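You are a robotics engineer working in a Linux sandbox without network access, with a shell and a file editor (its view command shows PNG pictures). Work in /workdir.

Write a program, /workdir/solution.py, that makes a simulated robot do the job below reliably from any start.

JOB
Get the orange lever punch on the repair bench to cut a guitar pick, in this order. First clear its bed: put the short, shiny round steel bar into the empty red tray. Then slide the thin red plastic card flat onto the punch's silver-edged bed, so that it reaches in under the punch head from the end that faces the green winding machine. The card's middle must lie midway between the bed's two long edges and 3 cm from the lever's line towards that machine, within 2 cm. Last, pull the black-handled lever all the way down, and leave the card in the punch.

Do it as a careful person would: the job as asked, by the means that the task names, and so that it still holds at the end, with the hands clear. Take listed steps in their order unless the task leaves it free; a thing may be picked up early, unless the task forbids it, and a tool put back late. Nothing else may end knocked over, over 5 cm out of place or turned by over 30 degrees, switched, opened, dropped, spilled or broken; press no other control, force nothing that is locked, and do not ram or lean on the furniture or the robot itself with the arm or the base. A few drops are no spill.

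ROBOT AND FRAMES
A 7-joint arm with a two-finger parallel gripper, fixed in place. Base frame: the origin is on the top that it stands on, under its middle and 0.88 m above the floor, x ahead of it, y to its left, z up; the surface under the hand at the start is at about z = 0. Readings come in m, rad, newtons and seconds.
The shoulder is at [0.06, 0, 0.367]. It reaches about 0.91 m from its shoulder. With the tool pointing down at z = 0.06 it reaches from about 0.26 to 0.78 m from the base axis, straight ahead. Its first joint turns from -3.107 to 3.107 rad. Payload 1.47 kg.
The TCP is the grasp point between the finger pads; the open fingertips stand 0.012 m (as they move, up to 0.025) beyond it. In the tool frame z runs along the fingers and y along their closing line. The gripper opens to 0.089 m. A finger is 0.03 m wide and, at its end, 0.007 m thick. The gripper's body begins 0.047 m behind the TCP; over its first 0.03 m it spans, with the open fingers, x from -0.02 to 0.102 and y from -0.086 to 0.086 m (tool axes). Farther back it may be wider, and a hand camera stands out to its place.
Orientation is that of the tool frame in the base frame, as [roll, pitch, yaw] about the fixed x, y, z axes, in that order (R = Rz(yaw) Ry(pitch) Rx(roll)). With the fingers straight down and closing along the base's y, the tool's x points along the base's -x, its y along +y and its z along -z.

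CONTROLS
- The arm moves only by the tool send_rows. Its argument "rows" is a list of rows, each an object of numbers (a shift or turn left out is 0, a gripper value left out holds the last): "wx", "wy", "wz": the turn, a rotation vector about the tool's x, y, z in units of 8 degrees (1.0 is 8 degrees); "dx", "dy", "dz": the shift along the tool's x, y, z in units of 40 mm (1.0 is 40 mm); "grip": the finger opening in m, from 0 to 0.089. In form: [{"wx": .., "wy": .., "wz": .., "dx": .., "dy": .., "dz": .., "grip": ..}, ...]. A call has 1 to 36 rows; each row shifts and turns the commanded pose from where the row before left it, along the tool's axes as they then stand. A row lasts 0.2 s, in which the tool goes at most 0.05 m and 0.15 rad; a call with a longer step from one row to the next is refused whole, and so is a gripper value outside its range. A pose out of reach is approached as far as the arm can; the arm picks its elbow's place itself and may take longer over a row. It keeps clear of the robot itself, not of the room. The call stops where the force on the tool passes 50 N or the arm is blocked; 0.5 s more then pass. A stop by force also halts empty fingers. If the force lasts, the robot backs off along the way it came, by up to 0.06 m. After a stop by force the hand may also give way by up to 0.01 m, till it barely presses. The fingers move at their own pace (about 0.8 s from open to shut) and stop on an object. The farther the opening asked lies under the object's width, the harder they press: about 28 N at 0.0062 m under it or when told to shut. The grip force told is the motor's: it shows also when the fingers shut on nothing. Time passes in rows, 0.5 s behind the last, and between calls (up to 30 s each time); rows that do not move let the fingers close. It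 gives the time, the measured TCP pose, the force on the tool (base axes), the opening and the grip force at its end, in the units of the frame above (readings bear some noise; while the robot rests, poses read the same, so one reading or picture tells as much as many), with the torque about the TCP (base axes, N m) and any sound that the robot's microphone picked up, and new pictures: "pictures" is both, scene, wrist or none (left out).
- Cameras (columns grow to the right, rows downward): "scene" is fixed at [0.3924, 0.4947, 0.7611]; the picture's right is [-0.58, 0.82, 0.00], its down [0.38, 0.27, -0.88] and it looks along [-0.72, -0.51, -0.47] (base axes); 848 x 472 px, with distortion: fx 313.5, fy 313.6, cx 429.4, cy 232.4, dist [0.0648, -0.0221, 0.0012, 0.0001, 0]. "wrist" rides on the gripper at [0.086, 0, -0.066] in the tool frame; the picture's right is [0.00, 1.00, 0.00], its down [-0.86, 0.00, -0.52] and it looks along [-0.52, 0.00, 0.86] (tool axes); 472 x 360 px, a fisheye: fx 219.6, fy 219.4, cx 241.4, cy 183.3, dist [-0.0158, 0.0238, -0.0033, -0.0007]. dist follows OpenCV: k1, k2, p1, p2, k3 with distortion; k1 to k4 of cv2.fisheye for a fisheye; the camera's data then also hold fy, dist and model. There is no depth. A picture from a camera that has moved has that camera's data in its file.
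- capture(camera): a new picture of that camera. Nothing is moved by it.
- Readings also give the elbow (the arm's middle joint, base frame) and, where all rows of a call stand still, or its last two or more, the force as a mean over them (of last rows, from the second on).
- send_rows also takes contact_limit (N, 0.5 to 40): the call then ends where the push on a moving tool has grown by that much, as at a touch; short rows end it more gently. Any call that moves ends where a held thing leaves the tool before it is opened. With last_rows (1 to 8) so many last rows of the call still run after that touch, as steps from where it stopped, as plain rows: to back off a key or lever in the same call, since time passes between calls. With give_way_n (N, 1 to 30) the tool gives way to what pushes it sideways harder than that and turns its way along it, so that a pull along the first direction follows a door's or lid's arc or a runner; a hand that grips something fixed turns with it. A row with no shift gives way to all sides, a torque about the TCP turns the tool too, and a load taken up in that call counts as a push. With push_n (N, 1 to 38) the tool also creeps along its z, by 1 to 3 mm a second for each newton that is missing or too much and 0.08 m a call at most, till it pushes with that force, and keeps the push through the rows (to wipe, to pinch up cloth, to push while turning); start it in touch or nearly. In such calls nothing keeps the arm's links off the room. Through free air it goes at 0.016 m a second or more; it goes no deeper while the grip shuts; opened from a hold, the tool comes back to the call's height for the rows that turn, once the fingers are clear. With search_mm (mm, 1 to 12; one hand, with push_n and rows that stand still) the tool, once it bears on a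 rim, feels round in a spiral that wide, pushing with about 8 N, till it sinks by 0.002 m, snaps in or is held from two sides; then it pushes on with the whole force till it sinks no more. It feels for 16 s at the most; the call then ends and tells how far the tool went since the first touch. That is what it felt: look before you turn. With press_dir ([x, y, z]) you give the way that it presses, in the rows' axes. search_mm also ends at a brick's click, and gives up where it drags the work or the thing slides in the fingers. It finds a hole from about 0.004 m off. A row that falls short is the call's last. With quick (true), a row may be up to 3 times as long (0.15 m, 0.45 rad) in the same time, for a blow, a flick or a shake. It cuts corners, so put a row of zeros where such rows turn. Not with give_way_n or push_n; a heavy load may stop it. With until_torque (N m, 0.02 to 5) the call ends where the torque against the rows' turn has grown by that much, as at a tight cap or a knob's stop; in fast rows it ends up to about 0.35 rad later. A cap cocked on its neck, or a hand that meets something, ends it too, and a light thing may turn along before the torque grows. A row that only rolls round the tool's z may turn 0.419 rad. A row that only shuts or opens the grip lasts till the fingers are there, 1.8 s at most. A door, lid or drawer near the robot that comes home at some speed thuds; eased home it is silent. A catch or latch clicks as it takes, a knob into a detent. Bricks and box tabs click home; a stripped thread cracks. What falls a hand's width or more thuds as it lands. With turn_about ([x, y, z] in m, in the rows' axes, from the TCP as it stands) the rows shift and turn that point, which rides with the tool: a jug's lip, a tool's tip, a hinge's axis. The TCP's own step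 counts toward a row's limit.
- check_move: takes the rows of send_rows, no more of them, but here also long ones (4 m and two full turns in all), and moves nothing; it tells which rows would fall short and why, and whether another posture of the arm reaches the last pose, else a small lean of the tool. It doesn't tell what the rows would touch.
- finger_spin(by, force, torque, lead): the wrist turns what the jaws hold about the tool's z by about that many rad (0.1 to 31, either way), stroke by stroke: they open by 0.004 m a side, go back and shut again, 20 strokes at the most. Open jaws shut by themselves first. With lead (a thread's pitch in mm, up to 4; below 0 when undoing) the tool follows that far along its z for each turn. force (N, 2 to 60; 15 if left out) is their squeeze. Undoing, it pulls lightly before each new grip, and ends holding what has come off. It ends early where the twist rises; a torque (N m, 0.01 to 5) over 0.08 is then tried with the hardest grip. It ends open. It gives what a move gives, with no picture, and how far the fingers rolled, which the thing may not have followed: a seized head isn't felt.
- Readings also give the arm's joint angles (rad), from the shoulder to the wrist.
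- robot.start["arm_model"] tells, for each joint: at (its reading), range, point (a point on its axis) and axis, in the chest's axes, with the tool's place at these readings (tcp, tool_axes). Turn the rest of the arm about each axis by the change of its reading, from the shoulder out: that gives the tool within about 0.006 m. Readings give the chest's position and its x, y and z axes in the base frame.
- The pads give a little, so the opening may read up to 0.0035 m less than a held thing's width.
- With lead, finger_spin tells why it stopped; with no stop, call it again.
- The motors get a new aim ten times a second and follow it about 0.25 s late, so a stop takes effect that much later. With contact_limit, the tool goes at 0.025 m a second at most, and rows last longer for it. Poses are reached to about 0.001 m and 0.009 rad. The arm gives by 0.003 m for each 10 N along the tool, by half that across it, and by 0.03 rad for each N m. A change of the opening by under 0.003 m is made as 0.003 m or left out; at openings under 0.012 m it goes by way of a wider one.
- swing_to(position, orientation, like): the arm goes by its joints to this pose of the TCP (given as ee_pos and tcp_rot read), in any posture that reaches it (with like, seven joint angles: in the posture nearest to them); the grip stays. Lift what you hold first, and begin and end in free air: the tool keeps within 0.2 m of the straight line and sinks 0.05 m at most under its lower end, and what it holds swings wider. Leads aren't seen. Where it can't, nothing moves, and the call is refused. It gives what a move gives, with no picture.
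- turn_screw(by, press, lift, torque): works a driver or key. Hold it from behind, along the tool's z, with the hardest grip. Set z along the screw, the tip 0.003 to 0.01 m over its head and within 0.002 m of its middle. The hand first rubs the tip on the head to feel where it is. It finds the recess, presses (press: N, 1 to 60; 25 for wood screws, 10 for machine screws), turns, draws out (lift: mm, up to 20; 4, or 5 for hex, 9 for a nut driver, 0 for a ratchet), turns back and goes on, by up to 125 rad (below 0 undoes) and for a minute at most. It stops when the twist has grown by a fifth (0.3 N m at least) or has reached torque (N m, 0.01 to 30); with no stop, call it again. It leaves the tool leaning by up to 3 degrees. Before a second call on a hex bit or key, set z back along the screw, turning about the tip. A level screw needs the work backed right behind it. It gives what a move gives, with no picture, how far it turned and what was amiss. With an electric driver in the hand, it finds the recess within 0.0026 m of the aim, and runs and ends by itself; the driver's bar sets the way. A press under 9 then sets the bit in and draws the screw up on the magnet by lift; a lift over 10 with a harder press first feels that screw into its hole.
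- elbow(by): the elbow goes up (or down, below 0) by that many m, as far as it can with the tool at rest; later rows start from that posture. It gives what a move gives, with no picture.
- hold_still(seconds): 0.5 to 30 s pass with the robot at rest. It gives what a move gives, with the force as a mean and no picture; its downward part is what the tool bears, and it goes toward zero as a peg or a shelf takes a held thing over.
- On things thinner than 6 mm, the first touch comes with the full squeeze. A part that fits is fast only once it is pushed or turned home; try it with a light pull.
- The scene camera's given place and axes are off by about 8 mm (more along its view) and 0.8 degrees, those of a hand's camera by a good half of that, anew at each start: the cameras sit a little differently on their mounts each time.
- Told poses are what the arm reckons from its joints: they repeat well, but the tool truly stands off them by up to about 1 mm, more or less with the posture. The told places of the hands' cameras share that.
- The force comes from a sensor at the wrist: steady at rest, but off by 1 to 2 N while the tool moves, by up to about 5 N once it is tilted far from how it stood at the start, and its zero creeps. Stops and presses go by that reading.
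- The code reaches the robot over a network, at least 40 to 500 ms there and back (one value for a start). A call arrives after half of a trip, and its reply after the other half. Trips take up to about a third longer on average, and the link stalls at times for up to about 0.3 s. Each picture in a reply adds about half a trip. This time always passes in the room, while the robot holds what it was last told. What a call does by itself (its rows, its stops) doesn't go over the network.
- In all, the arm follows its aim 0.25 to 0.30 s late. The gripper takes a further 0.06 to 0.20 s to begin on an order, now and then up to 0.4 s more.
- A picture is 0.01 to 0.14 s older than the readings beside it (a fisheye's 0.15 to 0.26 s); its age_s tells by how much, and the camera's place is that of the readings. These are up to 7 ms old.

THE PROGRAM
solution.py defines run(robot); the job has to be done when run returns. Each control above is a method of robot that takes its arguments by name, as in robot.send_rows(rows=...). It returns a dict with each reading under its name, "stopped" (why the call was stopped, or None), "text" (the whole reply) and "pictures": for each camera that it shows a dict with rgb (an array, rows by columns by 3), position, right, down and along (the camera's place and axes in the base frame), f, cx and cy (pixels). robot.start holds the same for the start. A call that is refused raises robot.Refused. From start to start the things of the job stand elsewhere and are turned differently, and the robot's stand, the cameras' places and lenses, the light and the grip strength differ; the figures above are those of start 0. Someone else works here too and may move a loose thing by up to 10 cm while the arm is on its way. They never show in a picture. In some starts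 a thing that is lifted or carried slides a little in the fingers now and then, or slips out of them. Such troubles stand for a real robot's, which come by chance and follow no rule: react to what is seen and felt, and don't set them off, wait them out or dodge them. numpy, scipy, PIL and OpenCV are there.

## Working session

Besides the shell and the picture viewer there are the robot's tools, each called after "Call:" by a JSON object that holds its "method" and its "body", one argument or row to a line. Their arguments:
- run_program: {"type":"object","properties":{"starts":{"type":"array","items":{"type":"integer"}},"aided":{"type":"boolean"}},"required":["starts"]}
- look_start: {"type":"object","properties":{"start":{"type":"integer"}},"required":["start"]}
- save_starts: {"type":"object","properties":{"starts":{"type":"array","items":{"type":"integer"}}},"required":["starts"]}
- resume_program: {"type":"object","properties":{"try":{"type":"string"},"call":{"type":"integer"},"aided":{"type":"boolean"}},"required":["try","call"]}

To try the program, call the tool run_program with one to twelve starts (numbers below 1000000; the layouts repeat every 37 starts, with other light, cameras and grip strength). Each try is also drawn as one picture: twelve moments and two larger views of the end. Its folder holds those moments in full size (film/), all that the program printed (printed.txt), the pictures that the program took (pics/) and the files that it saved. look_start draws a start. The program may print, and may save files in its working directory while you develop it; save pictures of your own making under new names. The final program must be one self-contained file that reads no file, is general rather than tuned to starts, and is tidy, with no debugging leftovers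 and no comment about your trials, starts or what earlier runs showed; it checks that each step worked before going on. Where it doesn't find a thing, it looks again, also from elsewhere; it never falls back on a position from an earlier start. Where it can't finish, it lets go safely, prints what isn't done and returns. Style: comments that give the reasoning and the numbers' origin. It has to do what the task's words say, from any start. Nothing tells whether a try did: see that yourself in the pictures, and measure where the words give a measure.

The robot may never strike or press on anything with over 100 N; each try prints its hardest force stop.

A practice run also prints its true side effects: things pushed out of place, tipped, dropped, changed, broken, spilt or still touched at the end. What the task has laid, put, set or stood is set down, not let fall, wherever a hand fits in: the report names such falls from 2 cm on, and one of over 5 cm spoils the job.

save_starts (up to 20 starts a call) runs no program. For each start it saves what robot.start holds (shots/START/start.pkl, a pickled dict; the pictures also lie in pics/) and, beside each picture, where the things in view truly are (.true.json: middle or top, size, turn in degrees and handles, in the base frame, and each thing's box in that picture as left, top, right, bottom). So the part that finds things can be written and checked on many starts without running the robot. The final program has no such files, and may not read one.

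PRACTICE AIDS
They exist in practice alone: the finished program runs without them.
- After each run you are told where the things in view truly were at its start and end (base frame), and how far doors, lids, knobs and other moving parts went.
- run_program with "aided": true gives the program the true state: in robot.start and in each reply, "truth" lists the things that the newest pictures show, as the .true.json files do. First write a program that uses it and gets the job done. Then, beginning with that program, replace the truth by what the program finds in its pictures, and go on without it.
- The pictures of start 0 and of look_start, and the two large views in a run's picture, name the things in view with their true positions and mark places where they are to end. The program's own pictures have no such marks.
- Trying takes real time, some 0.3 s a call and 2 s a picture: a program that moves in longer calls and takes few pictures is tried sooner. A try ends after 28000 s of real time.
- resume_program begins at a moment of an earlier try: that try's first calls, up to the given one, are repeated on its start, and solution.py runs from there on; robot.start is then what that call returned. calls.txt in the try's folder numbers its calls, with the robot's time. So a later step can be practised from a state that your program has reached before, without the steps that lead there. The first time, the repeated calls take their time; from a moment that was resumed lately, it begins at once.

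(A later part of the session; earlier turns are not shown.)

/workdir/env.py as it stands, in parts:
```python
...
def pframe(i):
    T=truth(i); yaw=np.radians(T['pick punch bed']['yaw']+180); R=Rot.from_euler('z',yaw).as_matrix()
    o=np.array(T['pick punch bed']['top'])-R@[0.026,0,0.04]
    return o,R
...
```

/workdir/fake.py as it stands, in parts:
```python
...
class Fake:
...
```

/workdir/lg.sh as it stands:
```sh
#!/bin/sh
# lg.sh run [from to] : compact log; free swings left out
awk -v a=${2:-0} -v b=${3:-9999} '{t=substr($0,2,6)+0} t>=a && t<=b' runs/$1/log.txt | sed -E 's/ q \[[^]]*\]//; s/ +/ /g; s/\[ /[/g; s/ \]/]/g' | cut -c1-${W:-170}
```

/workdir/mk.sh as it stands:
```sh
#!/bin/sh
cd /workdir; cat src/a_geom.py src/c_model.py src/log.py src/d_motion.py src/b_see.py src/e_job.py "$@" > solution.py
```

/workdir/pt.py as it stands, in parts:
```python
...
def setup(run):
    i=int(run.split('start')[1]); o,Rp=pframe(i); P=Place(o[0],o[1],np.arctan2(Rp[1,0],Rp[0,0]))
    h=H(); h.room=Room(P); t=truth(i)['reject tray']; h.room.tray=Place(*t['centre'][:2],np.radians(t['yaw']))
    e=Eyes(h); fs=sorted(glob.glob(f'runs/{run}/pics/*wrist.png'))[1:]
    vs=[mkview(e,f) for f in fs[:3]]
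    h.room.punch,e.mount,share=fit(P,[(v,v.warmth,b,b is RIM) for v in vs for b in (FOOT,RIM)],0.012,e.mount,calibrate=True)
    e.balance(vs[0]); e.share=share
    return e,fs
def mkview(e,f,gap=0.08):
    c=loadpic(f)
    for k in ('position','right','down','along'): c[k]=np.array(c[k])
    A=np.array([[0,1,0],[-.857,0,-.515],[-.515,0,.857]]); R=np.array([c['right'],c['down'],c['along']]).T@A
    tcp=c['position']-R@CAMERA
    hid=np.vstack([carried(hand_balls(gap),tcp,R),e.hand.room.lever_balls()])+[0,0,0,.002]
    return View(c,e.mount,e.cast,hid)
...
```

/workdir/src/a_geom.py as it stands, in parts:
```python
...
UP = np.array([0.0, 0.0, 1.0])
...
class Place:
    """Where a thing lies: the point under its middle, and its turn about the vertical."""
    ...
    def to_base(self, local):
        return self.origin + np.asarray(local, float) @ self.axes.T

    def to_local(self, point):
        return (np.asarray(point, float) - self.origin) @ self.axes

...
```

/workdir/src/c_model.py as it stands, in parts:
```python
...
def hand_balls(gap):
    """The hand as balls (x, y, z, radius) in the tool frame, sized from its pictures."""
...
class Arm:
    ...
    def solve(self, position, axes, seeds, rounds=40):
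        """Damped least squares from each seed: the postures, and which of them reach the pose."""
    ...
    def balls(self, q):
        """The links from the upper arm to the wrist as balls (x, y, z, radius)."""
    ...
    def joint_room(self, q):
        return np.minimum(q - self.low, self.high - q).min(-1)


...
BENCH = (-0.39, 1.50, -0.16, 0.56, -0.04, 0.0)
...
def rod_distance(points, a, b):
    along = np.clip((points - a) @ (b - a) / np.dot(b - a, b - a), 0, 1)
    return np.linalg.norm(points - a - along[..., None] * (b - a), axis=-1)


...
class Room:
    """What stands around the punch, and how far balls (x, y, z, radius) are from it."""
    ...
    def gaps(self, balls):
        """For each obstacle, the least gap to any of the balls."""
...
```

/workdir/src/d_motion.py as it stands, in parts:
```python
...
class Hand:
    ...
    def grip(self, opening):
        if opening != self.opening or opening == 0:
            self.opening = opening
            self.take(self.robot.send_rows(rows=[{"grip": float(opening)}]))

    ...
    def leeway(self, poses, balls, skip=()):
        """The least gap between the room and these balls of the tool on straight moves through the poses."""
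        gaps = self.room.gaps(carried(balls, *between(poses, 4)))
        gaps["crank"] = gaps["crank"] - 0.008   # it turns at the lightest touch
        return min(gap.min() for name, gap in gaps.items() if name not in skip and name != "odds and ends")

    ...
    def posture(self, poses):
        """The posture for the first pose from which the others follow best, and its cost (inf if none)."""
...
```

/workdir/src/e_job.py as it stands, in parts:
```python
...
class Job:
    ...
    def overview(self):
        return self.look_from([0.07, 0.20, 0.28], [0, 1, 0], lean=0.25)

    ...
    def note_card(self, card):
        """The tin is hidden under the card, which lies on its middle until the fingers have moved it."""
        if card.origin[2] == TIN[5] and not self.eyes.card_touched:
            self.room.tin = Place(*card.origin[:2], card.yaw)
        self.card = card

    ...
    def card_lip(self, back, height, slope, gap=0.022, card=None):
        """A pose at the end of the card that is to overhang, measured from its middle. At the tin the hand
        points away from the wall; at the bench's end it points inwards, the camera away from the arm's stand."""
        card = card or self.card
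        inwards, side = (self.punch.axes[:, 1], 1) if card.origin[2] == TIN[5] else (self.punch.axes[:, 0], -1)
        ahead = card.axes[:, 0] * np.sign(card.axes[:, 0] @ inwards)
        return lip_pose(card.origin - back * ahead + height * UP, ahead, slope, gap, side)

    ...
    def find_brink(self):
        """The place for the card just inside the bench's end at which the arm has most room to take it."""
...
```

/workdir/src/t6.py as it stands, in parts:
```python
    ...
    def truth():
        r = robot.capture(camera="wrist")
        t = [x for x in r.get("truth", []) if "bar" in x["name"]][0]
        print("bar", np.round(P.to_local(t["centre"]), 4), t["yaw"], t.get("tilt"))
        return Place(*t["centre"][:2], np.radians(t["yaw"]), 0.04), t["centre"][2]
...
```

```bash
cd /workdir && W=175 ./lg.sh 025_start185 55 175 | grep -v "choose bar_rest\|route" | head -90
```

```text
[55.0] move [0.0415 0.0098 0.0697] z[-0.49 -0.21 -0.85] err [0.2 -0.1 3.1] F [-0.2 0.5 0.5] gap 0.0273 STOP stopped in row 6: the force on the tool changed by as much as was a
[55.7] move [0.0417 0.0097 0.0706] z[-0.49 -0.21 -0.85] err [0.2 -0.1 0.2] F [-0.2 0.4 0.2] gap 0.0273 
[56.5] move [0.0415 0.0097 0.0705] z[-0.49 -0.21 -0.85] err [-0. -0.1 0.1] F [-0.2 0.3 0.2] gap 0.0273 
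[58.2] move [0.0416 0.0097 0.0705] z[-0.49 -0.21 -0.85] err [0.1 -0.1 0.1] F [-0.2 0.3 0.4] gap 0.0221 
[59.5] move [0.0416 0.0097 0.0705] z[-0.49 -0.21 -0.85] err [0.1 -0.1 0.1] F [-0.2 0.4 0.5] gap 0.0221 
[59.5] sunk 0.0031
[61.4] move [0.0688 0.0251 0.1037] z[-0.48 -0.21 -0.85] err [-0.9 0.3 0.1] F [-0.3 0.4 -0.9] gap 0.0221 
[66.3] move [0.0841 0.0737 0.1321] z[-0.49 -0.25 -0.84] err [0.2 0.2 -0.] F [-0.1 0.4 -0.6] gap 0.0221 
[72.0] move [0.0613 0.183 0.1198] z[-0.5 -0.17 -0.85] err [29.1 -62.7 4.5] F [-0.3 0.4 0.1] gap 0.0 STOP TEST drop bar at [0.06 0.18 0.12] 
[72.0] TROUBLE TEST drop bar at [0.06 0.18 0.12]
[72.7] move [0.0613 0.183 0.1198] z[-0.5 -0.17 -0.85] err [0. 0. 0.] F [-0.3 0.4 0.1] gap 0.0 
[74.1] move [0.0805 0.1899 0.1547] z[-0.5 -0.17 -0.85] err [-0.7 0.2 0.9] F [-0.1 0.4 -0.2] gap 0.0 
[74.1] choose look_at. 0.7651 0.0 0.05 0.16
[75.6] move [0.0709 0.1697 0.1599] z[-0. 0. -1.] err [-0.5 0.3 -0.1] F [0. 0.1 -0.3] gap 0.0 
[77.2] move [0.0717 0.1693 0.1598] z[0. 0. -1.] err [0.3 -0.1 -0.2] F [-0.2 0.3 -0.3] gap 0.08 
[77.2] see 0.034 at [0.0584 0.1817 0.004] yaw 23.2 score 0.73 share 0.60
[77.2] see 0.034 at [0.0688 0.1781 0.04] yaw 22.8 score 0.50 share 0.40
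[77.2] choose bar_gras 1.6177 1.0 0.0 0.0 0.0 0.7679 -1.0
[96.1] move [0.0716 0.1693 0.1597] z[0. 0. -1.] err [0.2 -0.1 -0.3] F [-0.2 0.4 -0.4] gap 0.0871 
[97.7] move [0.0854 0.151 0.0865] z[-0.28 0.36 -0.89] err [-0.2 -0.3 -0.7] F [-0.2 0.2 -0.2] gap 0.0871 
[98.9] move [0.0767 0.1407 0.0691] z[-0.27 0.64 -0.72] err [0.8 -0.3 0.2] F [-0.3 0.6 -0.1] gap 0.0871 
[98.9] see 0.034 at [0.0612 0.1628 0.004] yaw 22.2 score 0.68 share 0.40
[98.9] see 0.034 at [0.1626 0.1737 0.04] yaw 73.3 score 0.48 share 0.54
[98.9] choose look_at. 0.754 0.0 0.0 0.16
[100.7] move [0.1057 0.1706 0.1127] z[-0.11 0.32 -0.94] err [-0.2 0.1 0.3] F [-0.3 0.2 -0.2] gap 0.0871 
[102.0] move [0.1006 0.2104 0.1567] z[0.1 -0.04 -0.99] err [-0.2 0.5 -0.] F [-0.1 0.1 -0.5] gap 0.0871 
[103.0] move [0.0588 0.1818 0.1601] z[0. 0.01 -1.] err [0.3 0. 0.1] F [-0.3 0.2 -0.3] gap 0.0871 
[103.0] see 0.034 at [0.0615 0.1832 0.004] yaw 22.8 score 0.71 share 0.60
[103.0] see 0.034 at [0.0831 0.1819 0.04] yaw 27.5 score 0.49 share 0.38
[103.0] choose bar_gras 1.6298 0.0 0.0 0.02 0.0 0.384 -1.0
[127.7] move [0.0586 0.1819 0.1599] z[0. 0. -1.] err [0.1 0.1 -0.1] F [-0.1 0.4 -0.1] gap 0.0384 
[128.8] move [0.0945 0.189 0.1379] z[-0.08 0.07 -0.99] err [-0.1 -0.1 -0.4] F [-0.8 0.7 0.2] gap 0.0384 
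[130.1] move [0.1018 0.2 0.0866] z[-0.35 -0.14 -0.93] err [0.1 -0. 0.2] F [0. 0.9 0.4] gap 0.0384 
[133.3] move [0.0807 0.1917 0.031] z[-0.35 -0.14 -0.93] err [-0.3 0.4 0.2] F [-0.3 0.8 0.2] gap 0.0384 
[134.9] move [0.0809 0.1915 0.0308] z[-0.35 -0.14 -0.93] err [-0.1 0.2 0.] F [-0.2 0.7 0.2] gap 0.0231 
[136.4] move [0.0809 0.1915 0.0308] z[-0.35 -0.14 -0.93] err [-0.1 0.2 0.] F [-0.4 0.9 0.3] gap 0.0221 
[137.8] move [0.0809 0.1915 0.0308] z[-0.34 -0.14 -0.93] err [-0.1 0.2 0.] F [-0.2 1. 0.9] gap 0.0221 
[138.8] move [0.0809 0.1915 0.0307] z[-0.34 -0.14 -0.93] err [-0.1 0.2 -0.1] F [-0.2 0.8 0.1] gap 0.0273 
[139.9] move [0.0809 0.1914 0.0293] z[-0.34 -0.14 -0.93] err [-0.1 0.1 5.5] F [-0.5 0.7 0.3] gap 0.0273 STOP stopped in row 3: the force on the tool changed by as much as was 
[140.7] move [0.0809 0.1913 0.0302] z[-0.34 -0.14 -0.93] err [-0. -0.1 0.2] F [-0.5 0.7 0.1] gap 0.0273 
[141.5] move [0.0809 0.1913 0.0302] z[-0.34 -0.14 -0.93] err [-0. -0.1 0.2] F [-0.4 0.7 0.] gap 0.0273 
[143.0] move [0.0808 0.1913 0.0302] z[-0.34 -0.14 -0.93] err [-0.1 -0.1 0.2] F [-0.6 1.3 1.3] gap 0.0221 
[144.3] move [0.0809 0.1913 0.0302] z[-0.34 -0.14 -0.93] err [-0. -0.1 0.2] F [-0.8 0.9 0.2] gap 0.0221 
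[144.3] sunk 0.0006
[145.7] move [0.0812 0.1916 0.0604] z[-0.35 -0.15 -0.93] err [0.2 0.3 -0.4] F [-0.3 0.3 -0.8] gap 0.0221 
[147.9] move [0.0555 0.227 0.0936] z[-0.39 -0.21 -0.9] err [0.2 0.6 0.4] F [-0.5 0.6 -0.6] gap 0.0221 
[148.9] move [0.0296 0.2503 0.0817] z[-0.37 -0.14 -0.92] err [0.4 -0.2 0.3] F [-0.5 0.4 -0.6] gap 0.0221 
[149.8] move [0.0097 0.2528 0.0786] z[-0.37 -0.06 -0.93] err [0.1 -0.1 -0.6] F [0. 0.6 -0.6] gap 0.0221 
[149.8] unmoved 114.0 0.0088
[149.8] choose look_at. 0.9939 0.0 0.14 0.16
[152.4] move [0.1282 0.2497 0.1595] z[-0. 0. -1.] err [-0.6 0.1 -0.5] F [-0.3 0.5 -0.8] gap 0.0221 
[152.4] see 0.065 at [-0.0266 0.3229 0.] yaw 11.5 score 0.42 share 0.40
[152.4] choose look_at. 1.9933 3.927 0.14 0.22
[156.8] move [0.0454 0.2306 0.284] z[0.01 -0.04 -1.] err [-1.1 0.3 -0.5] F [-0.1 0.5 -0.9] gap 0.0221 
[158.7] move [-0.0497 0.1861 0.2826] z[-0.03 0.11 -0.99] err [0.1 0.7 0.1] F [0. 0.5 -0.7] gap 0.0221 
[159.9] move [-0.1094 0.151 0.2197] z[0. 0. -1.] err [0.8 0.4 -0.3] F [-0.2 0.4 -0.9] gap 0.0221 
[159.9] see 0.065 at [-0.1807 0.2437 0.] yaw 0.5 score 0.40 share 0.18
[159.9] choose look_at. 0.7751 3.927 0.0 0.22
[159.9] refused [-1.04 -0.749 0.0658 2.9377 0.0263 0.9188 1.3125]
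[162.8] move [-0.0474 0.2332 0.2378] z[-0. -0.04 -1.] err [0.3 0.1 0.1] F [0. 0.3 -0.4] gap 0.0221 
[164.7] move [0.0386 0.2503 0.2711] z[-0.05 0.05 -1.] err [-0.9 -0.2 -0.5] F [-0.3 0.4 -0.8] gap 0.0221 
[165.8] move [0.0798 0.1995 0.2198] z[0. 0. -1.] err [-0.2 -0.5 -0.2] F [-0.1 0.4 -0.8] gap 0.0221 
[165.8] see 0.065 at [-0.0065 0.3084 0.] yaw -78.3 score 0.37 share 0.51
[165.8] choose look_at. 1.1159 4.7124 0.09 0.16
[169.3] move [0.052 0.2204 0.2758] z[0.06 0.09 -0.99] err [-1. 0.1 0.3] F [-0.2 0.3 -0.8] gap 0.0221 
[170.8] move [-0.0655 0.1816 0.2902] z[0.09 0.04 -0.99] err [-0.6 -0.2 -0.6] F [0.1 0.6 -0.8] gap 0.0221 
[172.3] move [-0.131 0.1095 0.1596] z[0. -0. -1.] err [-1. -0.5 -0.4] F [-0.1 0.4 -0.5] gap 0.0221 
[172.3] see 0.065 at [-0.138 0.238 0.] yaw -60.1 score 0.30 share 0.00
[172.3] choose look_at. 0.7349 0.0 0.0 0.16
[172.3] refused [-1.105 -0.6977 0.0032 2.8827 -0.0237 0.9472 0.2987]
```

View /workdir/runs/025_start185/film.png

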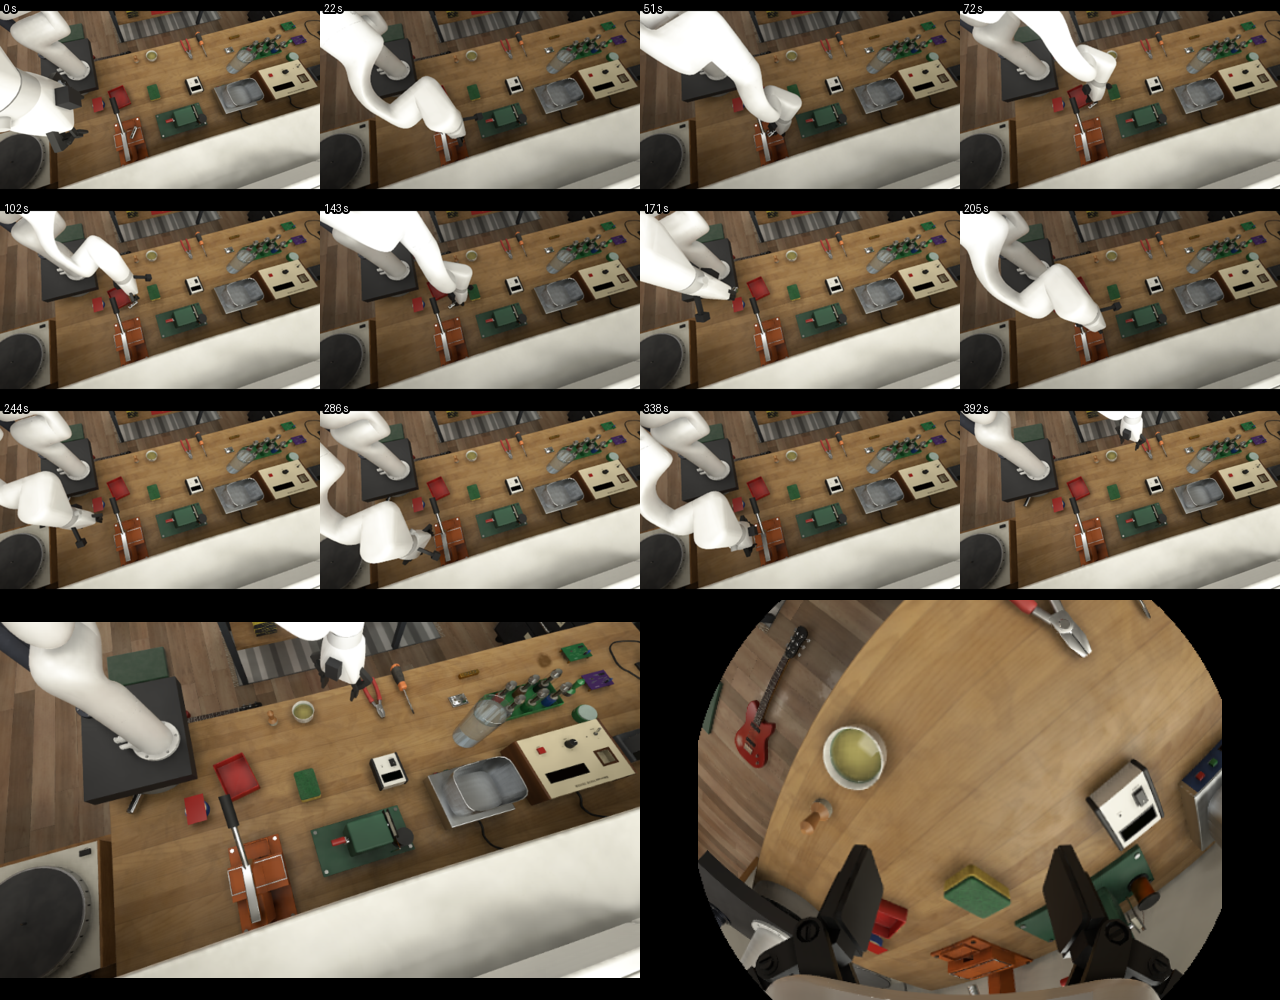

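```bash
cd /workdir && ls runs/025_start185/pics/*wrist.png | xargs -n1 basename | tr '\n' ' '; grep -n capture runs/025_start185/calls.txt | head -20; W=175 ./lg.sh 025_start185 172 215 | grep -v "choose bar_rest\|route" | head -40
```

```text
000_wrist.png 005_wrist.png 009_wrist.png 014_wrist.png 016_wrist.png 021_wrist.png 024_wrist.png 050_wrist.png 055_wrist.png 060_wrist.png 081_wrist.png 084_wrist.png 088_wrist.png 094_wrist.png 099_wrist.png 104_wrist.png 111_wrist.png 116_wrist.png 121_wrist.png 125_wrist.png 128_wrist.png 135_wrist.png 138_wrist.png 140_wrist.png 144_wrist.png 147_wrist.png 150_wrist.png 154_wrist.png 156_wrist.png 161_wrist.png 165_wrist.png 168_wrist.png 172_wrist.png 177_wrist.png 180_wrist.png 183_wrist.png 186_wrist.png 190_wrist.png 192_wrist.png 198_wrist.png 200_wrist.png 204_wrist.png 209_wrist.png 212_wrist.png 215_wrist.png 221_wrist.png 225_wrist.png 227_wrist.png 232_wrist.png 237_wrist.png 239_wrist.png 243_wrist.png 245_wrist.png 249_wrist.png 254_wrist.png 257_wrist.png 260_wrist.png 4:4 9.6 s capture
7:7 16.3 s capture
11:11 22.1 s capture
13:13 23.8 s capture
17:17 41.8 s capture
19:19 45.1 s capture
40:40 77.3 s capture
44:44 99.0 s capture
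48:48 103.1 s capture
66:66 149.9 s capture
68:68 152.5 s capture
72:72 160.0 s capture
76:76 165.8 s capture
80:80 172.4 s capture
84:84 179.9 s capture
89:89 189.3 s capture
93:93 195.8 s capture
98:98 202.1 s capture
101:101 206.8 s capture
104:104 212.7 s capture
[172.3] move [-0.131 0.1095 0.1596] z[0. -0. -1.] err [-1. -0.5 -0.4] F [-0.1 0.4 -0.5] gap 0.0221 
[172.3] see 0.065 at [-0.138 0.238 0.] yaw -60.1 score 0.30 share 0.00
[172.3] choose look_at. 0.7349 0.0 0.0 0.16
[172.3] refused [-1.105 -0.6977 0.0032 2.8827 -0.0237 0.9472 0.2987]
[177.1] move [-0.0708 0.2126 0.245] z[-0.02 -0.02 -1.] err [-0.9 0.7 -0.1] F [-0.3 0.2 -0.9] gap 0.0221 
[178.1] move [-0.0242 0.2477 0.2036] z[-0.07 -0.04 -1.] err [-0.3 0.4 0.] F [-0.2 0.3 -0.8] gap 0.0221 
[179.8] move [0.1498 0.3804 0.1604] z[0. 0. -1.] err [-0.2 0.4 0.4] F [0.1 0.3 -0.6] gap 0.0221 
[179.8] see 0.065 at [-0.005 0.2965 0.] yaw 10.9 score 0.36 share 0.22
[179.8] choose look_at. 0.6505 5.4978 0.0 0.16
[184.2] move [0.0043 0.2668 0.2334] z[0.06 0.03 -1.] err [0.1 -0.2 -0.] F [-0.1 0.3 -0.9] gap 0.0221 
[184.2] refused [-1.1521 -0.6813 -0.0503 2.8657 -0.054 0.9538 -0.6583]
[186.1] move [-0.0902 0.2006 0.247] z[-0.01 -0.01 -1.] err [0.1 0.7 -0.] F [0.1 0.3 -0.9] gap 0.0221 
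[187.8] move [-0.0793 0.0979 0.2313] z[-0.02 -0.01 -1.] err [0.4 -0.3 0.] F [-0.1 0.4 -1.] gap 0.0221 
[189.2] move [-0.0794 -0.0004 0.1598] z[-0. -0. -1.] err [0.6 -0.4 -0.2] F [0. 0.4 -0.8] gap 0.0221 
[189.2] see 0.065 at [-0.1639 0.1001 0.] yaw -84.1 score 0.23 share 0.00
[189.2] choose look_at. 0.5572 5.4978 0.0 0.16
[192.7] move [0.0289 0.0206 0.2458] z[-0.02 0. -1.] err [-0.6 -0.4 -0.3] F [-0.1 0.3 -0.8] gap 0.0221 
[194.0] move [0.0853 0.0117 0.2097] z[-0.02 0.01 -1.] err [0.2 -0.4 -0.5] F [-0.1 0.3 -0.6] gap 0.0221 
[195.7] move [0.0806 0.0004 0.1602] z[0. -0. -1.] err [0.6 0.4 0.2] F [0. 0.5 -0.9] gap 0.0221 
[195.7] see 0.065 at [-0.0139 0.0881 0.] yaw -12.1 score 0.23 share 0.00
[195.7] choose look_at. 1.6908 5.4978 0.14 0.22
[198.5] move [0.0612 0.0293 0.2215] z[0.03 0.04 -1.] err [0.5 0.4 0.6] F [0. 0.4 -0.8] gap 0.0221 
[199.6] move [0.0409 0.0285 0.2488] z[0.09 0.07 -0.99] err [-0.1 0.1 0.4] F [-0.2 0.3 -0.9] gap 0.0221 
[201.0] move [-0.1543 0.0374 0.2233] z[-0. 0.01 -1.] err [0.4 -0.2 0.2] F [-0.1 0.3 -1.] gap 0.0221 
[202.1] move [-0.2015 0.0514 0.2205] z[0. -0. -1.] err [-0.5 0.4 0.5] F [-0.2 0.2 -0.8] gap 0.0221 
[202.1] see 0.065 at [-0.31 0.182 0.] yaw 89.9 score 0.26 share 0.00
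[202.1] choose look_at. 0.7092 0.7854 0.0 0.16
[205.3] move [0.0935 0.0408 0.2258] z[0.05 -0.02 -1.] err [-0.5 -0.5 -0.2] F [-0.2 0.1 -1.1] gap 0.0221 
[206.7] move [0.2992 0.1999 0.1598] z[-0. 0. -1.] err [-0.8 -0.1 -0.2] F [-0.2 -0.1 -0.9] gap 0.0221 
[206.7] see 0.065 at [0.2079 0.1061 0.] yaw 77.9 score 0.23 share 0.00
[206.7] choose look_at. 0.9014 0.0 0.09 0.16
[210.6] move [0.0112 0.02 0.2305] z[-0.14 -0.01 -0.99] err [1.2 0.2 -0.1] F [0.1 0.3 -1.] gap 0.0221 
[212.6] move [-0.1295 -0.0009 0.161] z[0. -0. -1.] err [0.5 -0.9 1.] F [0. 0.5 -0.8] gap 0.0221 
[212.6] see 0.065 at [-0.264 -0.0039 0.] yaw 35.9 score 0.31 share 0.00
[212.6] choose look_at. 1.1838 1.5708 0.09 0.22
[214.8] move [-0.0428 0.0136 0.2071] z[-0.06 0.1 -0.99] err [-11.5 -5.4 -7.8] F [-0.1 0.2 0.1] gap 0.0 STOP the held thing left the tool; the commanded pose is now the measure
[214.8] TROUBLE the held thing left the tool; the commanded pose is now the measured one
```

```bash
cd /workdir && cat > /tmp/g2.py <<'E'
exec(open('pt.py').read())
e,fs=setup('025_start185'); P=e.hand.room.punch
ims=[]
for n in ('081','084','088','094','099','104'):
    f=f'runs/025_start185/pics/{n}_wrist.png'; v=mkview(e,f,0.022)
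    im=v.picture['rgb'].copy(); ims.append(im)
cv2.imwrite('/tmp/s.png',np.vstack([np.hstack(ims[:3]),np.hstack(ims[3:])])[...,::-1])
E
./py /tmp/g2.py
```

```text
(no output)
```

View /tmp/s.png

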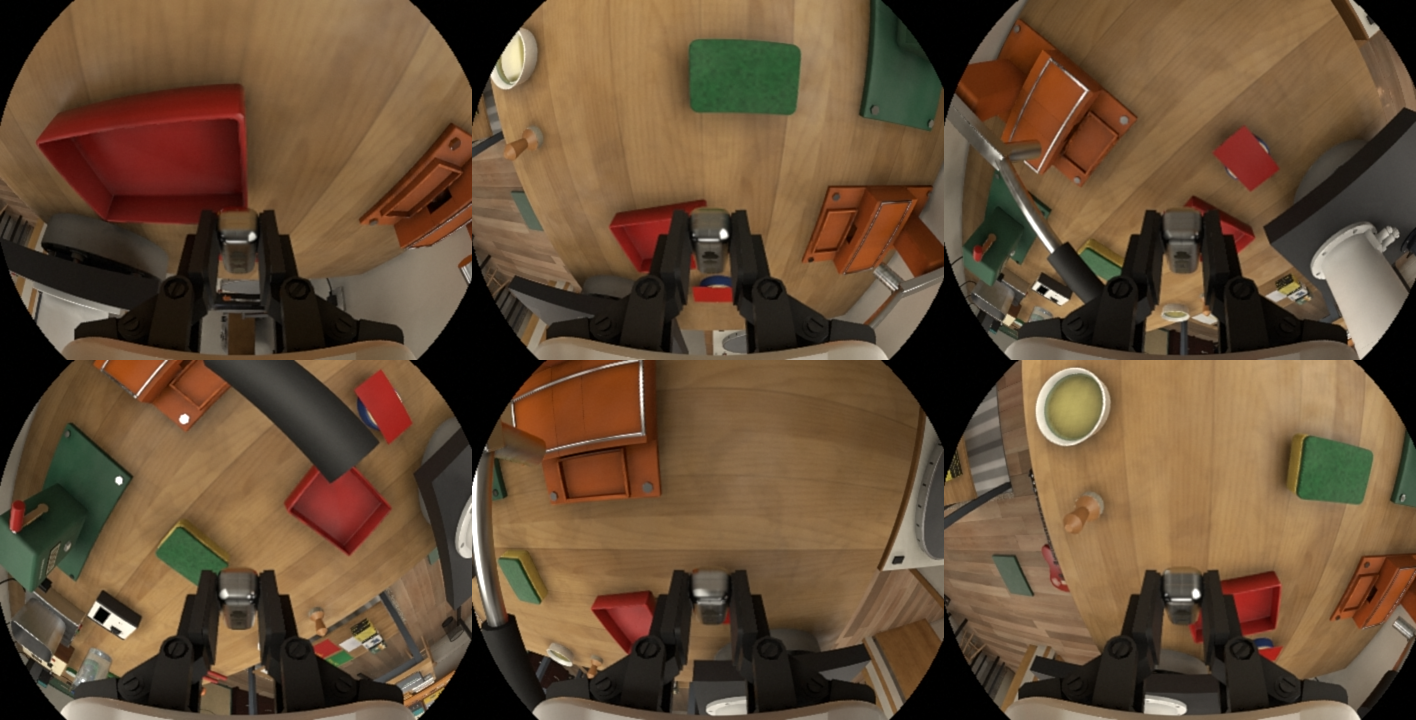

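```bash
cd /workdir && W=165 ./lg.sh 025_start209 50 175 | grep -v "choose bar_rest\|route" | tail -52; ./mk.sh; timeout 300 ./py /tmp/f6.py 18,-0.15,0.05,30
```

```text
[75.8] sunk 0.0041
[77.5] move [0.0595 -0.0005 0.0951] z[-0.21 0. -0.98] err [0. 0.1 -0.6] F [0.1 -0.2 -0.8] gap 0.07 
[82.7] move [0.0485 0.0357 0.0922] z[-0.3 -0.03 -0.95] err [-0.1 0.5 -0.] F [0. 0. -1.3] gap 0.07 
[87.9] move [0.0548 0.1053 0.0935] z[-0.39 -0.25 -0.89] err [-2. -14.3 -0.6] F [-0.4 0.1 -0.7] gap 0.0 STOP TEST drop bar at [0.06 0.11 0.09] 
[87.9] TROUBLE TEST drop bar at [0.06 0.11 0.09]
[88.7] move [0.0548 0.1053 0.0935] z[-0.39 -0.25 -0.89] err [0. 0. 0.] F [-0.6 0.1 -0.8] gap 0.0 
[90.2] move [0.071 0.116 0.1296] z[-0.38 -0.25 -0.89] err [0.8 0.7 0.6] F [-0.4 -0.1 -0.6] gap 0.0 
[90.2] choose look_at. 0.7488 0.0 0.05 0.16
[91.9] move [0.0741 0.085 0.1601] z[0. 0. -1.] err [0.1 -0.3 0.1] F [-0.1 -0.1 -0.5] gap 0.0 
[93.5] move [0.074 0.0852 0.1597] z[0. 0. -1.] err [0. -0.1 -0.3] F [0. 0.1 0.] gap 0.08 
[93.5] see 0.034 at [-0.0091 0.1064 0.004] yaw -82.7 score 0.77 share 0.69
[93.5] see 0.034 at [0.0225 0.1141 0.04] yaw -88.6 score 0.61 share 0.44
[93.5] choose bar_gras 2.4858 1.0 0.0 -0.008 0.0 0.7679 -1.0
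[99.2] move [0.074 0.0852 0.1596] z[0. 0. -1.] err [0. -0.1 -0.4] F [0.1 0.2 -0.2] gap 0.0868 
[100.7] move [0.0427 0.1126 0.0693] z[-0.69 -0.09 -0.72] err [-0.1 -0.4 0.4] F [-0.8 -0.4 -0.2] gap 0.0868 
[100.7] see 0.034 at [-0.0387 0.1205 0.004] yaw 29.7 score 0.52 share 0.33
[100.7] see 0.034 at [-0.1189 0.1588 0.04] yaw -88.1 score 0.39 share 0.10
[103.8] move [0.0144 0.1093 0.0386] z[-0.69 -0.09 -0.72] err [12.9 1.6 12.9] F [-0.5 -0.1 -0.4] gap 0.0868 STOP stopped in row 11: the force on the tool changed by a
[103.8] TROUBLE the fingers met something on the way to the bar
[105.2] move [0.029 0.1117 0.0763] z[-0.69 -0.09 -0.72] err [-0.2 0.5 0.6] F [-0.7 0. -0.6] gap 0.0868 
[105.2] choose look_at. 0.9158 0.0 0.09 0.16
[107.0] move [0.0809 0.107 0.1597] z[-0. -0. -1.] err [-0. 0.7 -0.3] F [-0.2 0.5 -0.3] gap 0.0868 
[107.0] see 0.034 at [-0.0096 0.1099 0.004] yaw -82.3 score 0.81 share 0.69
[107.0] see 0.034 at [0.0242 0.1151 0.04] yaw -88.7 score 0.63 share 0.38
[107.0] choose bar_gras 2.4898 1.0 0.0 -0.008 0.0 0.7679 -1.0
[113.5] move [0.0429 0.117 0.0685] z[-0.69 -0.09 -0.72] err [0.7 0.1 -0.4] F [-0.5 -0.1 -0.3] gap 0.0868 
[113.5] see 0.034 at [-0.0398 0.1154 0.004] yaw 33.5 score 0.51 share 0.40
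[113.5] see 0.034 at [-0.1215 0.1645 0.04] yaw 89.9 score 0.42 share 0.10
[117.1] move [0.0074 0.1118 0.0321] z[-0.69 -0.09 -0.72] err [6.5 0.4 6.4] F [-0.7 -0.2 -0.6] gap 0.0868 STOP stopped in row 13: the force on the tool changed by as 
[117.1] TROUBLE the fingers met something on the way to the bar
[118.6] move [0.0226 0.1145 0.0692] z[-0.69 -0.09 -0.72] err [0.4 0.9 -0.] F [-0.3 -0.3 -0.4] gap 0.0868 
[118.6] choose look_at. 0.9154 0.0 0.09 0.16
[120.0] move [0.059 0.1439 0.0795] z[-0.47 0.03 -0.88] err [0.1 0.4 0.1] F [-0.6 0. -0.5] gap 0.0868 
[121.2] move [0.0802 0.11 0.1599] z[0. 0. -1.] err [-0.2 0.2 -0.1] F [-0.5 -0.7 -1.1] gap 0.0868 
[121.2] see 0.034 at [-0.0113 0.1087 0.004] yaw -80.3 score 0.79 share 0.73
[121.2] see 0.034 at [0.0212 0.1152 0.04] yaw -82.7 score 0.60 share 0.38
[121.2] choose bar_gras 2.6542 1.0 0.0 -0.008 0.0 0.7679 -1.0
[121.2] free [0.0304 0.1614 0.]
[128.9] move [0.0399 0.1169 0.069] z[-0.68 -0.11 -0.72] err [-0.4 -0.6 0.1] F [-0.6 0.2 -1.1] gap 0.0868 
[128.9] see 0.034 at [-0.0461 0.1076 0.004] yaw 35.0 score 0.52 share 0.33
[128.9] see 0.034 at [0.0659 0.0946 0.04] yaw -48.5 score 0.36 share 0.21
[132.3] move [0.0049 0.1116 0.0328] z[-0.68 -0.11 -0.72] err [5.7 1.1 7.1] F [-0.8 -0.4 -0.5] gap 0.0868 STOP stopped in row 13: the force on the tool changed by as 
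[132.3] TROUBLE the fingers met something on the way to the bar
[133.8] move [0.0203 0.1143 0.069] z[-0.68 -0.11 -0.72] err [0.7 0.4 -0.9] F [-0.6 0.3 -0.4] gap 0.0868 
[133.8] choose look_at. 0.9148 0.0 0.09 0.16
[135.3] move [0.0815 0.1497 0.0953] z[-0.29 0.04 -0.95] err [0.2 0.4 -0.1] F [-0.4 -0.3 -0.1] gap 0.0868 
[136.4] move [0.0784 0.1091 0.1601] z[0.01 0. -1.] err [-0.3 0.4 0.1] F [-0. -0.4 -0.6] gap 0.0868 
[136.4] see 0.034 at [-0.0115 0.1091 0.004] yaw -76.8 score 0.76 share 0.65
[136.4] see 0.034 at [0.0204 0.1153 0.04] yaw -80.0 score 0.57 share 0.38
[136.4] free [0.0281 0.1594 0.]
[136.4] TROUBLE the bar is hemmed in
[142.1] move [0.0787 0.1084 0.1997] z[0. 0. -1.] err [0. -0.3 -0.3] F [-0. -0.6 -0.4] gap 0.0868 
== 18,-0.15,0.05,30
!!! no edge to take the card at ['<module>', 'overhang_card', 'find_brink', 'fail']Traceback (most recent call last):
  File "/tmp/f6.py", line 15, in <module>
    job.overhang_card(); r.width=0.0011; job.pick_card(); n=r.swings; job.lay_card(); print('ok swings',n,r.swings-n,'short',r.short,r.least,f'{time.time()-t:.0f}s')
    ~~~~~~~~~~~~~~~~~^^
  File "<string>", line 1154, in overhang_card
  File "<string>", line 1115, in find_brink
  File "<string>", line 18, in fail
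Trouble: no edge to take the card at

During handling of the above exception, another exception occurred:

Traceback (most recent call last):
  File "/tmp/f6.py", line 19, in <module>
    g=fr.tb_frame.f_locals.get('goal'); print(hand.joints.round(2),g.round(2))
                                                                   ^^^^^^^
AttributeError: 'NoneType' object has no attribute 'round'
```

View /workdir/runs/025_start209/film.png

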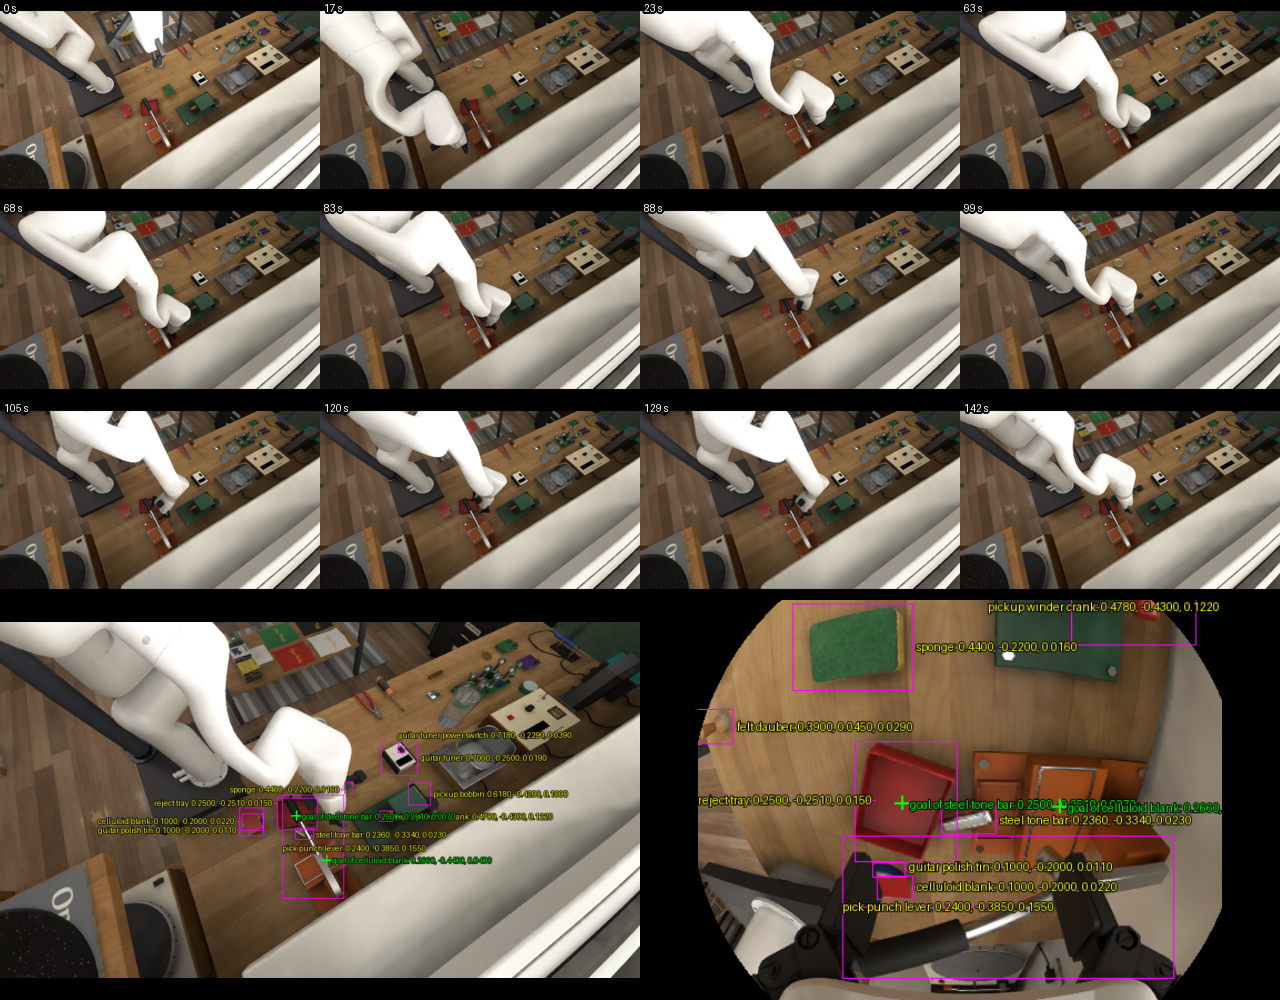

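```bash
cd /workdir && cat > /tmp/f11.py <<'E'
exec(open('fake.py').read().split("if __name__")[0])
def LOG(h,w,*a): pass
for i in map(int,sys.argv[1:]):
    r=Fake(i); job=r.job=Job(r); hand=job.hand; o,Rp=pframe(i); P=Place(o[0],o[1],np.arctan2(Rp[1,0],Rp[0,0])); hand.room=Room(P); T=truth(i)
    def at(n,z): return Place(*T[n]['centre'][:2],np.radians(T[n]['yaw']),z)
    job.eyes.view=lambda wide=False:1
    hand.grip(0.04); job.overview(); hand.margin=0.025
    job.room.tray=at('reject tray',0); job.note_card(at('celluloid blank',0.021))
    out=[]
    for y in np.arange(0.1,0.31,0.04):
        card=Place(*P.to_base([BENCH[0]+0.045,y,0])[:2],P.yaw)
        poses=[job.card_lip(*n,card=card) for n in ((-0.016, 0.012, 42), (0.03, 0.059, 42), (0.09, -0.011, 33), (0.053, 0.009, 19))]
        q,c=hand.posture(poses); out.append(f'{y:.2f}:{c:.1f}/{hand.leeway(poses, hand_balls(0.022), ("bench", "turntable")):.3f}')
    try: b=job.find_brink(); b=P.to_local(b.origin).round(2),round(b.yaw-P.yaw,2)
    except Trouble as t: b=t
    print(i,*out,b)
E
timeout 500 ./py /tmp/f11.py 18 0 3 11 2 5
```

```text
18 0.10:inf/0.062 0.14:inf/0.062 0.18:inf/0.064 0.22:inf/0.031 0.26:inf/0.014 0.30:inf/-0.017 no edge to take the card at
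0 0.10:inf/0.062 0.14:inf/0.062 0.18:inf/0.064 0.22:inf/0.031 0.26:inf/0.014 0.30:inf/-0.017 no edge to take the card at
3 0.10:inf/0.062 0.14:inf/0.062 0.18:inf/0.064 0.22:inf/0.062 0.26:2.3/0.033 0.30:2.3/0.005 (array([-0.34,  0.26,  0.  ]), np.float64(0.0))
11 0.10:inf/0.062 0.14:inf/0.062 0.18:inf/0.058 0.22:2.2/0.028 0.26:1.1/0.009 0.30:0.7/-0.024 (array([-0.34,  0.26,  0.  ]), np.float64(0.0))
2 0.10:inf/0.062 0.14:inf/0.062 0.18:inf/0.064 0.22:inf/0.066 0.26:inf/0.026 0.30:inf/-0.010 no edge to take the card at
5 0.10:inf/0.062 0.14:inf/0.062 0.18:inf/0.064 0.22:inf/0.077 0.26:inf/0.045 0.30:inf/0.031 no edge to take the card at
```

```bash
cd /workdir && cat > /tmp/f12.py <<'E'
exec(open('fake.py').read().split("if __name__")[0])
def LOG(h,w,*a): pass
for i in map(int,sys.argv[1:]):
    r=Fake(i); job=r.job=Job(r); hand=job.hand; o,Rp=pframe(i); P=Place(o[0],o[1],np.arctan2(Rp[1,0],Rp[0,0])); hand.room=Room(P); T=truth(i)
    def at(n,z): return Place(*T[n]['centre'][:2],np.radians(T[n]['yaw']),z)
    job.eyes.view=lambda wide=False:1
    hand.grip(0.04); job.overview(); hand.margin=0.025
    job.room.tray=at('reject tray',0); job.note_card(at('celluloid blank',0.021))
    names=list(job.room.gaps(np.zeros((1,4))))
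    card=Place(*P.to_base([BENCH[0]+0.045,0.26,0])[:2],P.yaw)
    poses=[job.card_lip(*n,card=card) for n in ((-0.016, 0.012, 42), (0.03, 0.059, 42), (0.09, -0.011, 33), (0.053, 0.009, 19))]
    q=np.array([-2.63,0.42,-0.09,2.2,0.35,1.34,-1.39])
    for t,a,_ in poses:
        q,ok=hand.arm.solve(t,a,q); G=hand.gaps(q,hand=False)[:,0]; print(ok,q.round(2),[(names[k],round(G[k],3)) for k in np.argsort(G)[:3]],hand.arm.joint_room(q))
    b=hand.arm.balls(q)[0]; print((rod_distance(b[:,:3],0.1*UP,0.26*UP)-0.1-b[:,3]).round(3))
E
timeout 500 ./py /tmp/f12.py 0; diff src_bak2/e_job.py src/e_job.py | head -5; sed -n 1,3p /tmp/a.txt
```

```text
[ True] [[-2.59  0.58 -0.02  2.39  0.48  0.99 -1.48]] [('trunk', np.float64(0.033)), ('record shelf', np.float64(0.034)), ('stand', np.float64(0.132))] [0.46211189]
[ True] [[-2.61  0.5  -0.07  2.28  0.4   1.18 -1.43]] [('record shelf', np.float64(0.035)), ('trunk', np.float64(0.039)), ('stand', np.float64(0.196))] [0.43989386]
[ True] [[-2.7   0.94 -0.07  1.81  0.37  1.38 -1.47]] [('trunk', np.float64(0.001)), ('record shelf', np.float64(0.06)), ('turntable', np.float64(0.171))] [0.35441522]
[ True] [[-2.74  1.05 -0.04  1.72  0.37  1.61 -1.46]] [('trunk', np.float64(-0.009)), ('record shelf', np.float64(0.053)), ('turntable', np.float64(0.14))] [0.31620211]
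[-0.009  0.139  0.206  0.235  0.26   0.144  0.209  0.262  0.29   0.223
  0.21 ]
49,51c49,51
<     def look_at(self, point, whim=0.0):
<         """A picture from above a point, past whatever stands near it, or None; whim makes for another side."""
<         hand = self.hand
---
0  high 0.12 1.3 0 -0.52 0.01 0 0.56 -1 | 0.66 1.6 0 0 0 0 | [ 0.    -0.015  0.   ] 0.009  30s
3 lay5 high 0.14 1.6 0 0.79 0.02 0 0.21 -1 | 0.32 0 0 0 0 0 | [0.    0.019 0.   ] 0.013  25s
(0.9)(0.6)(0.7)5  high 0.19 1.4 0 0 0 0 0.56 -1 | 0.85 2.4 -0.2 0 0 0 | [0. 0. 0.] 0.007  44s
```

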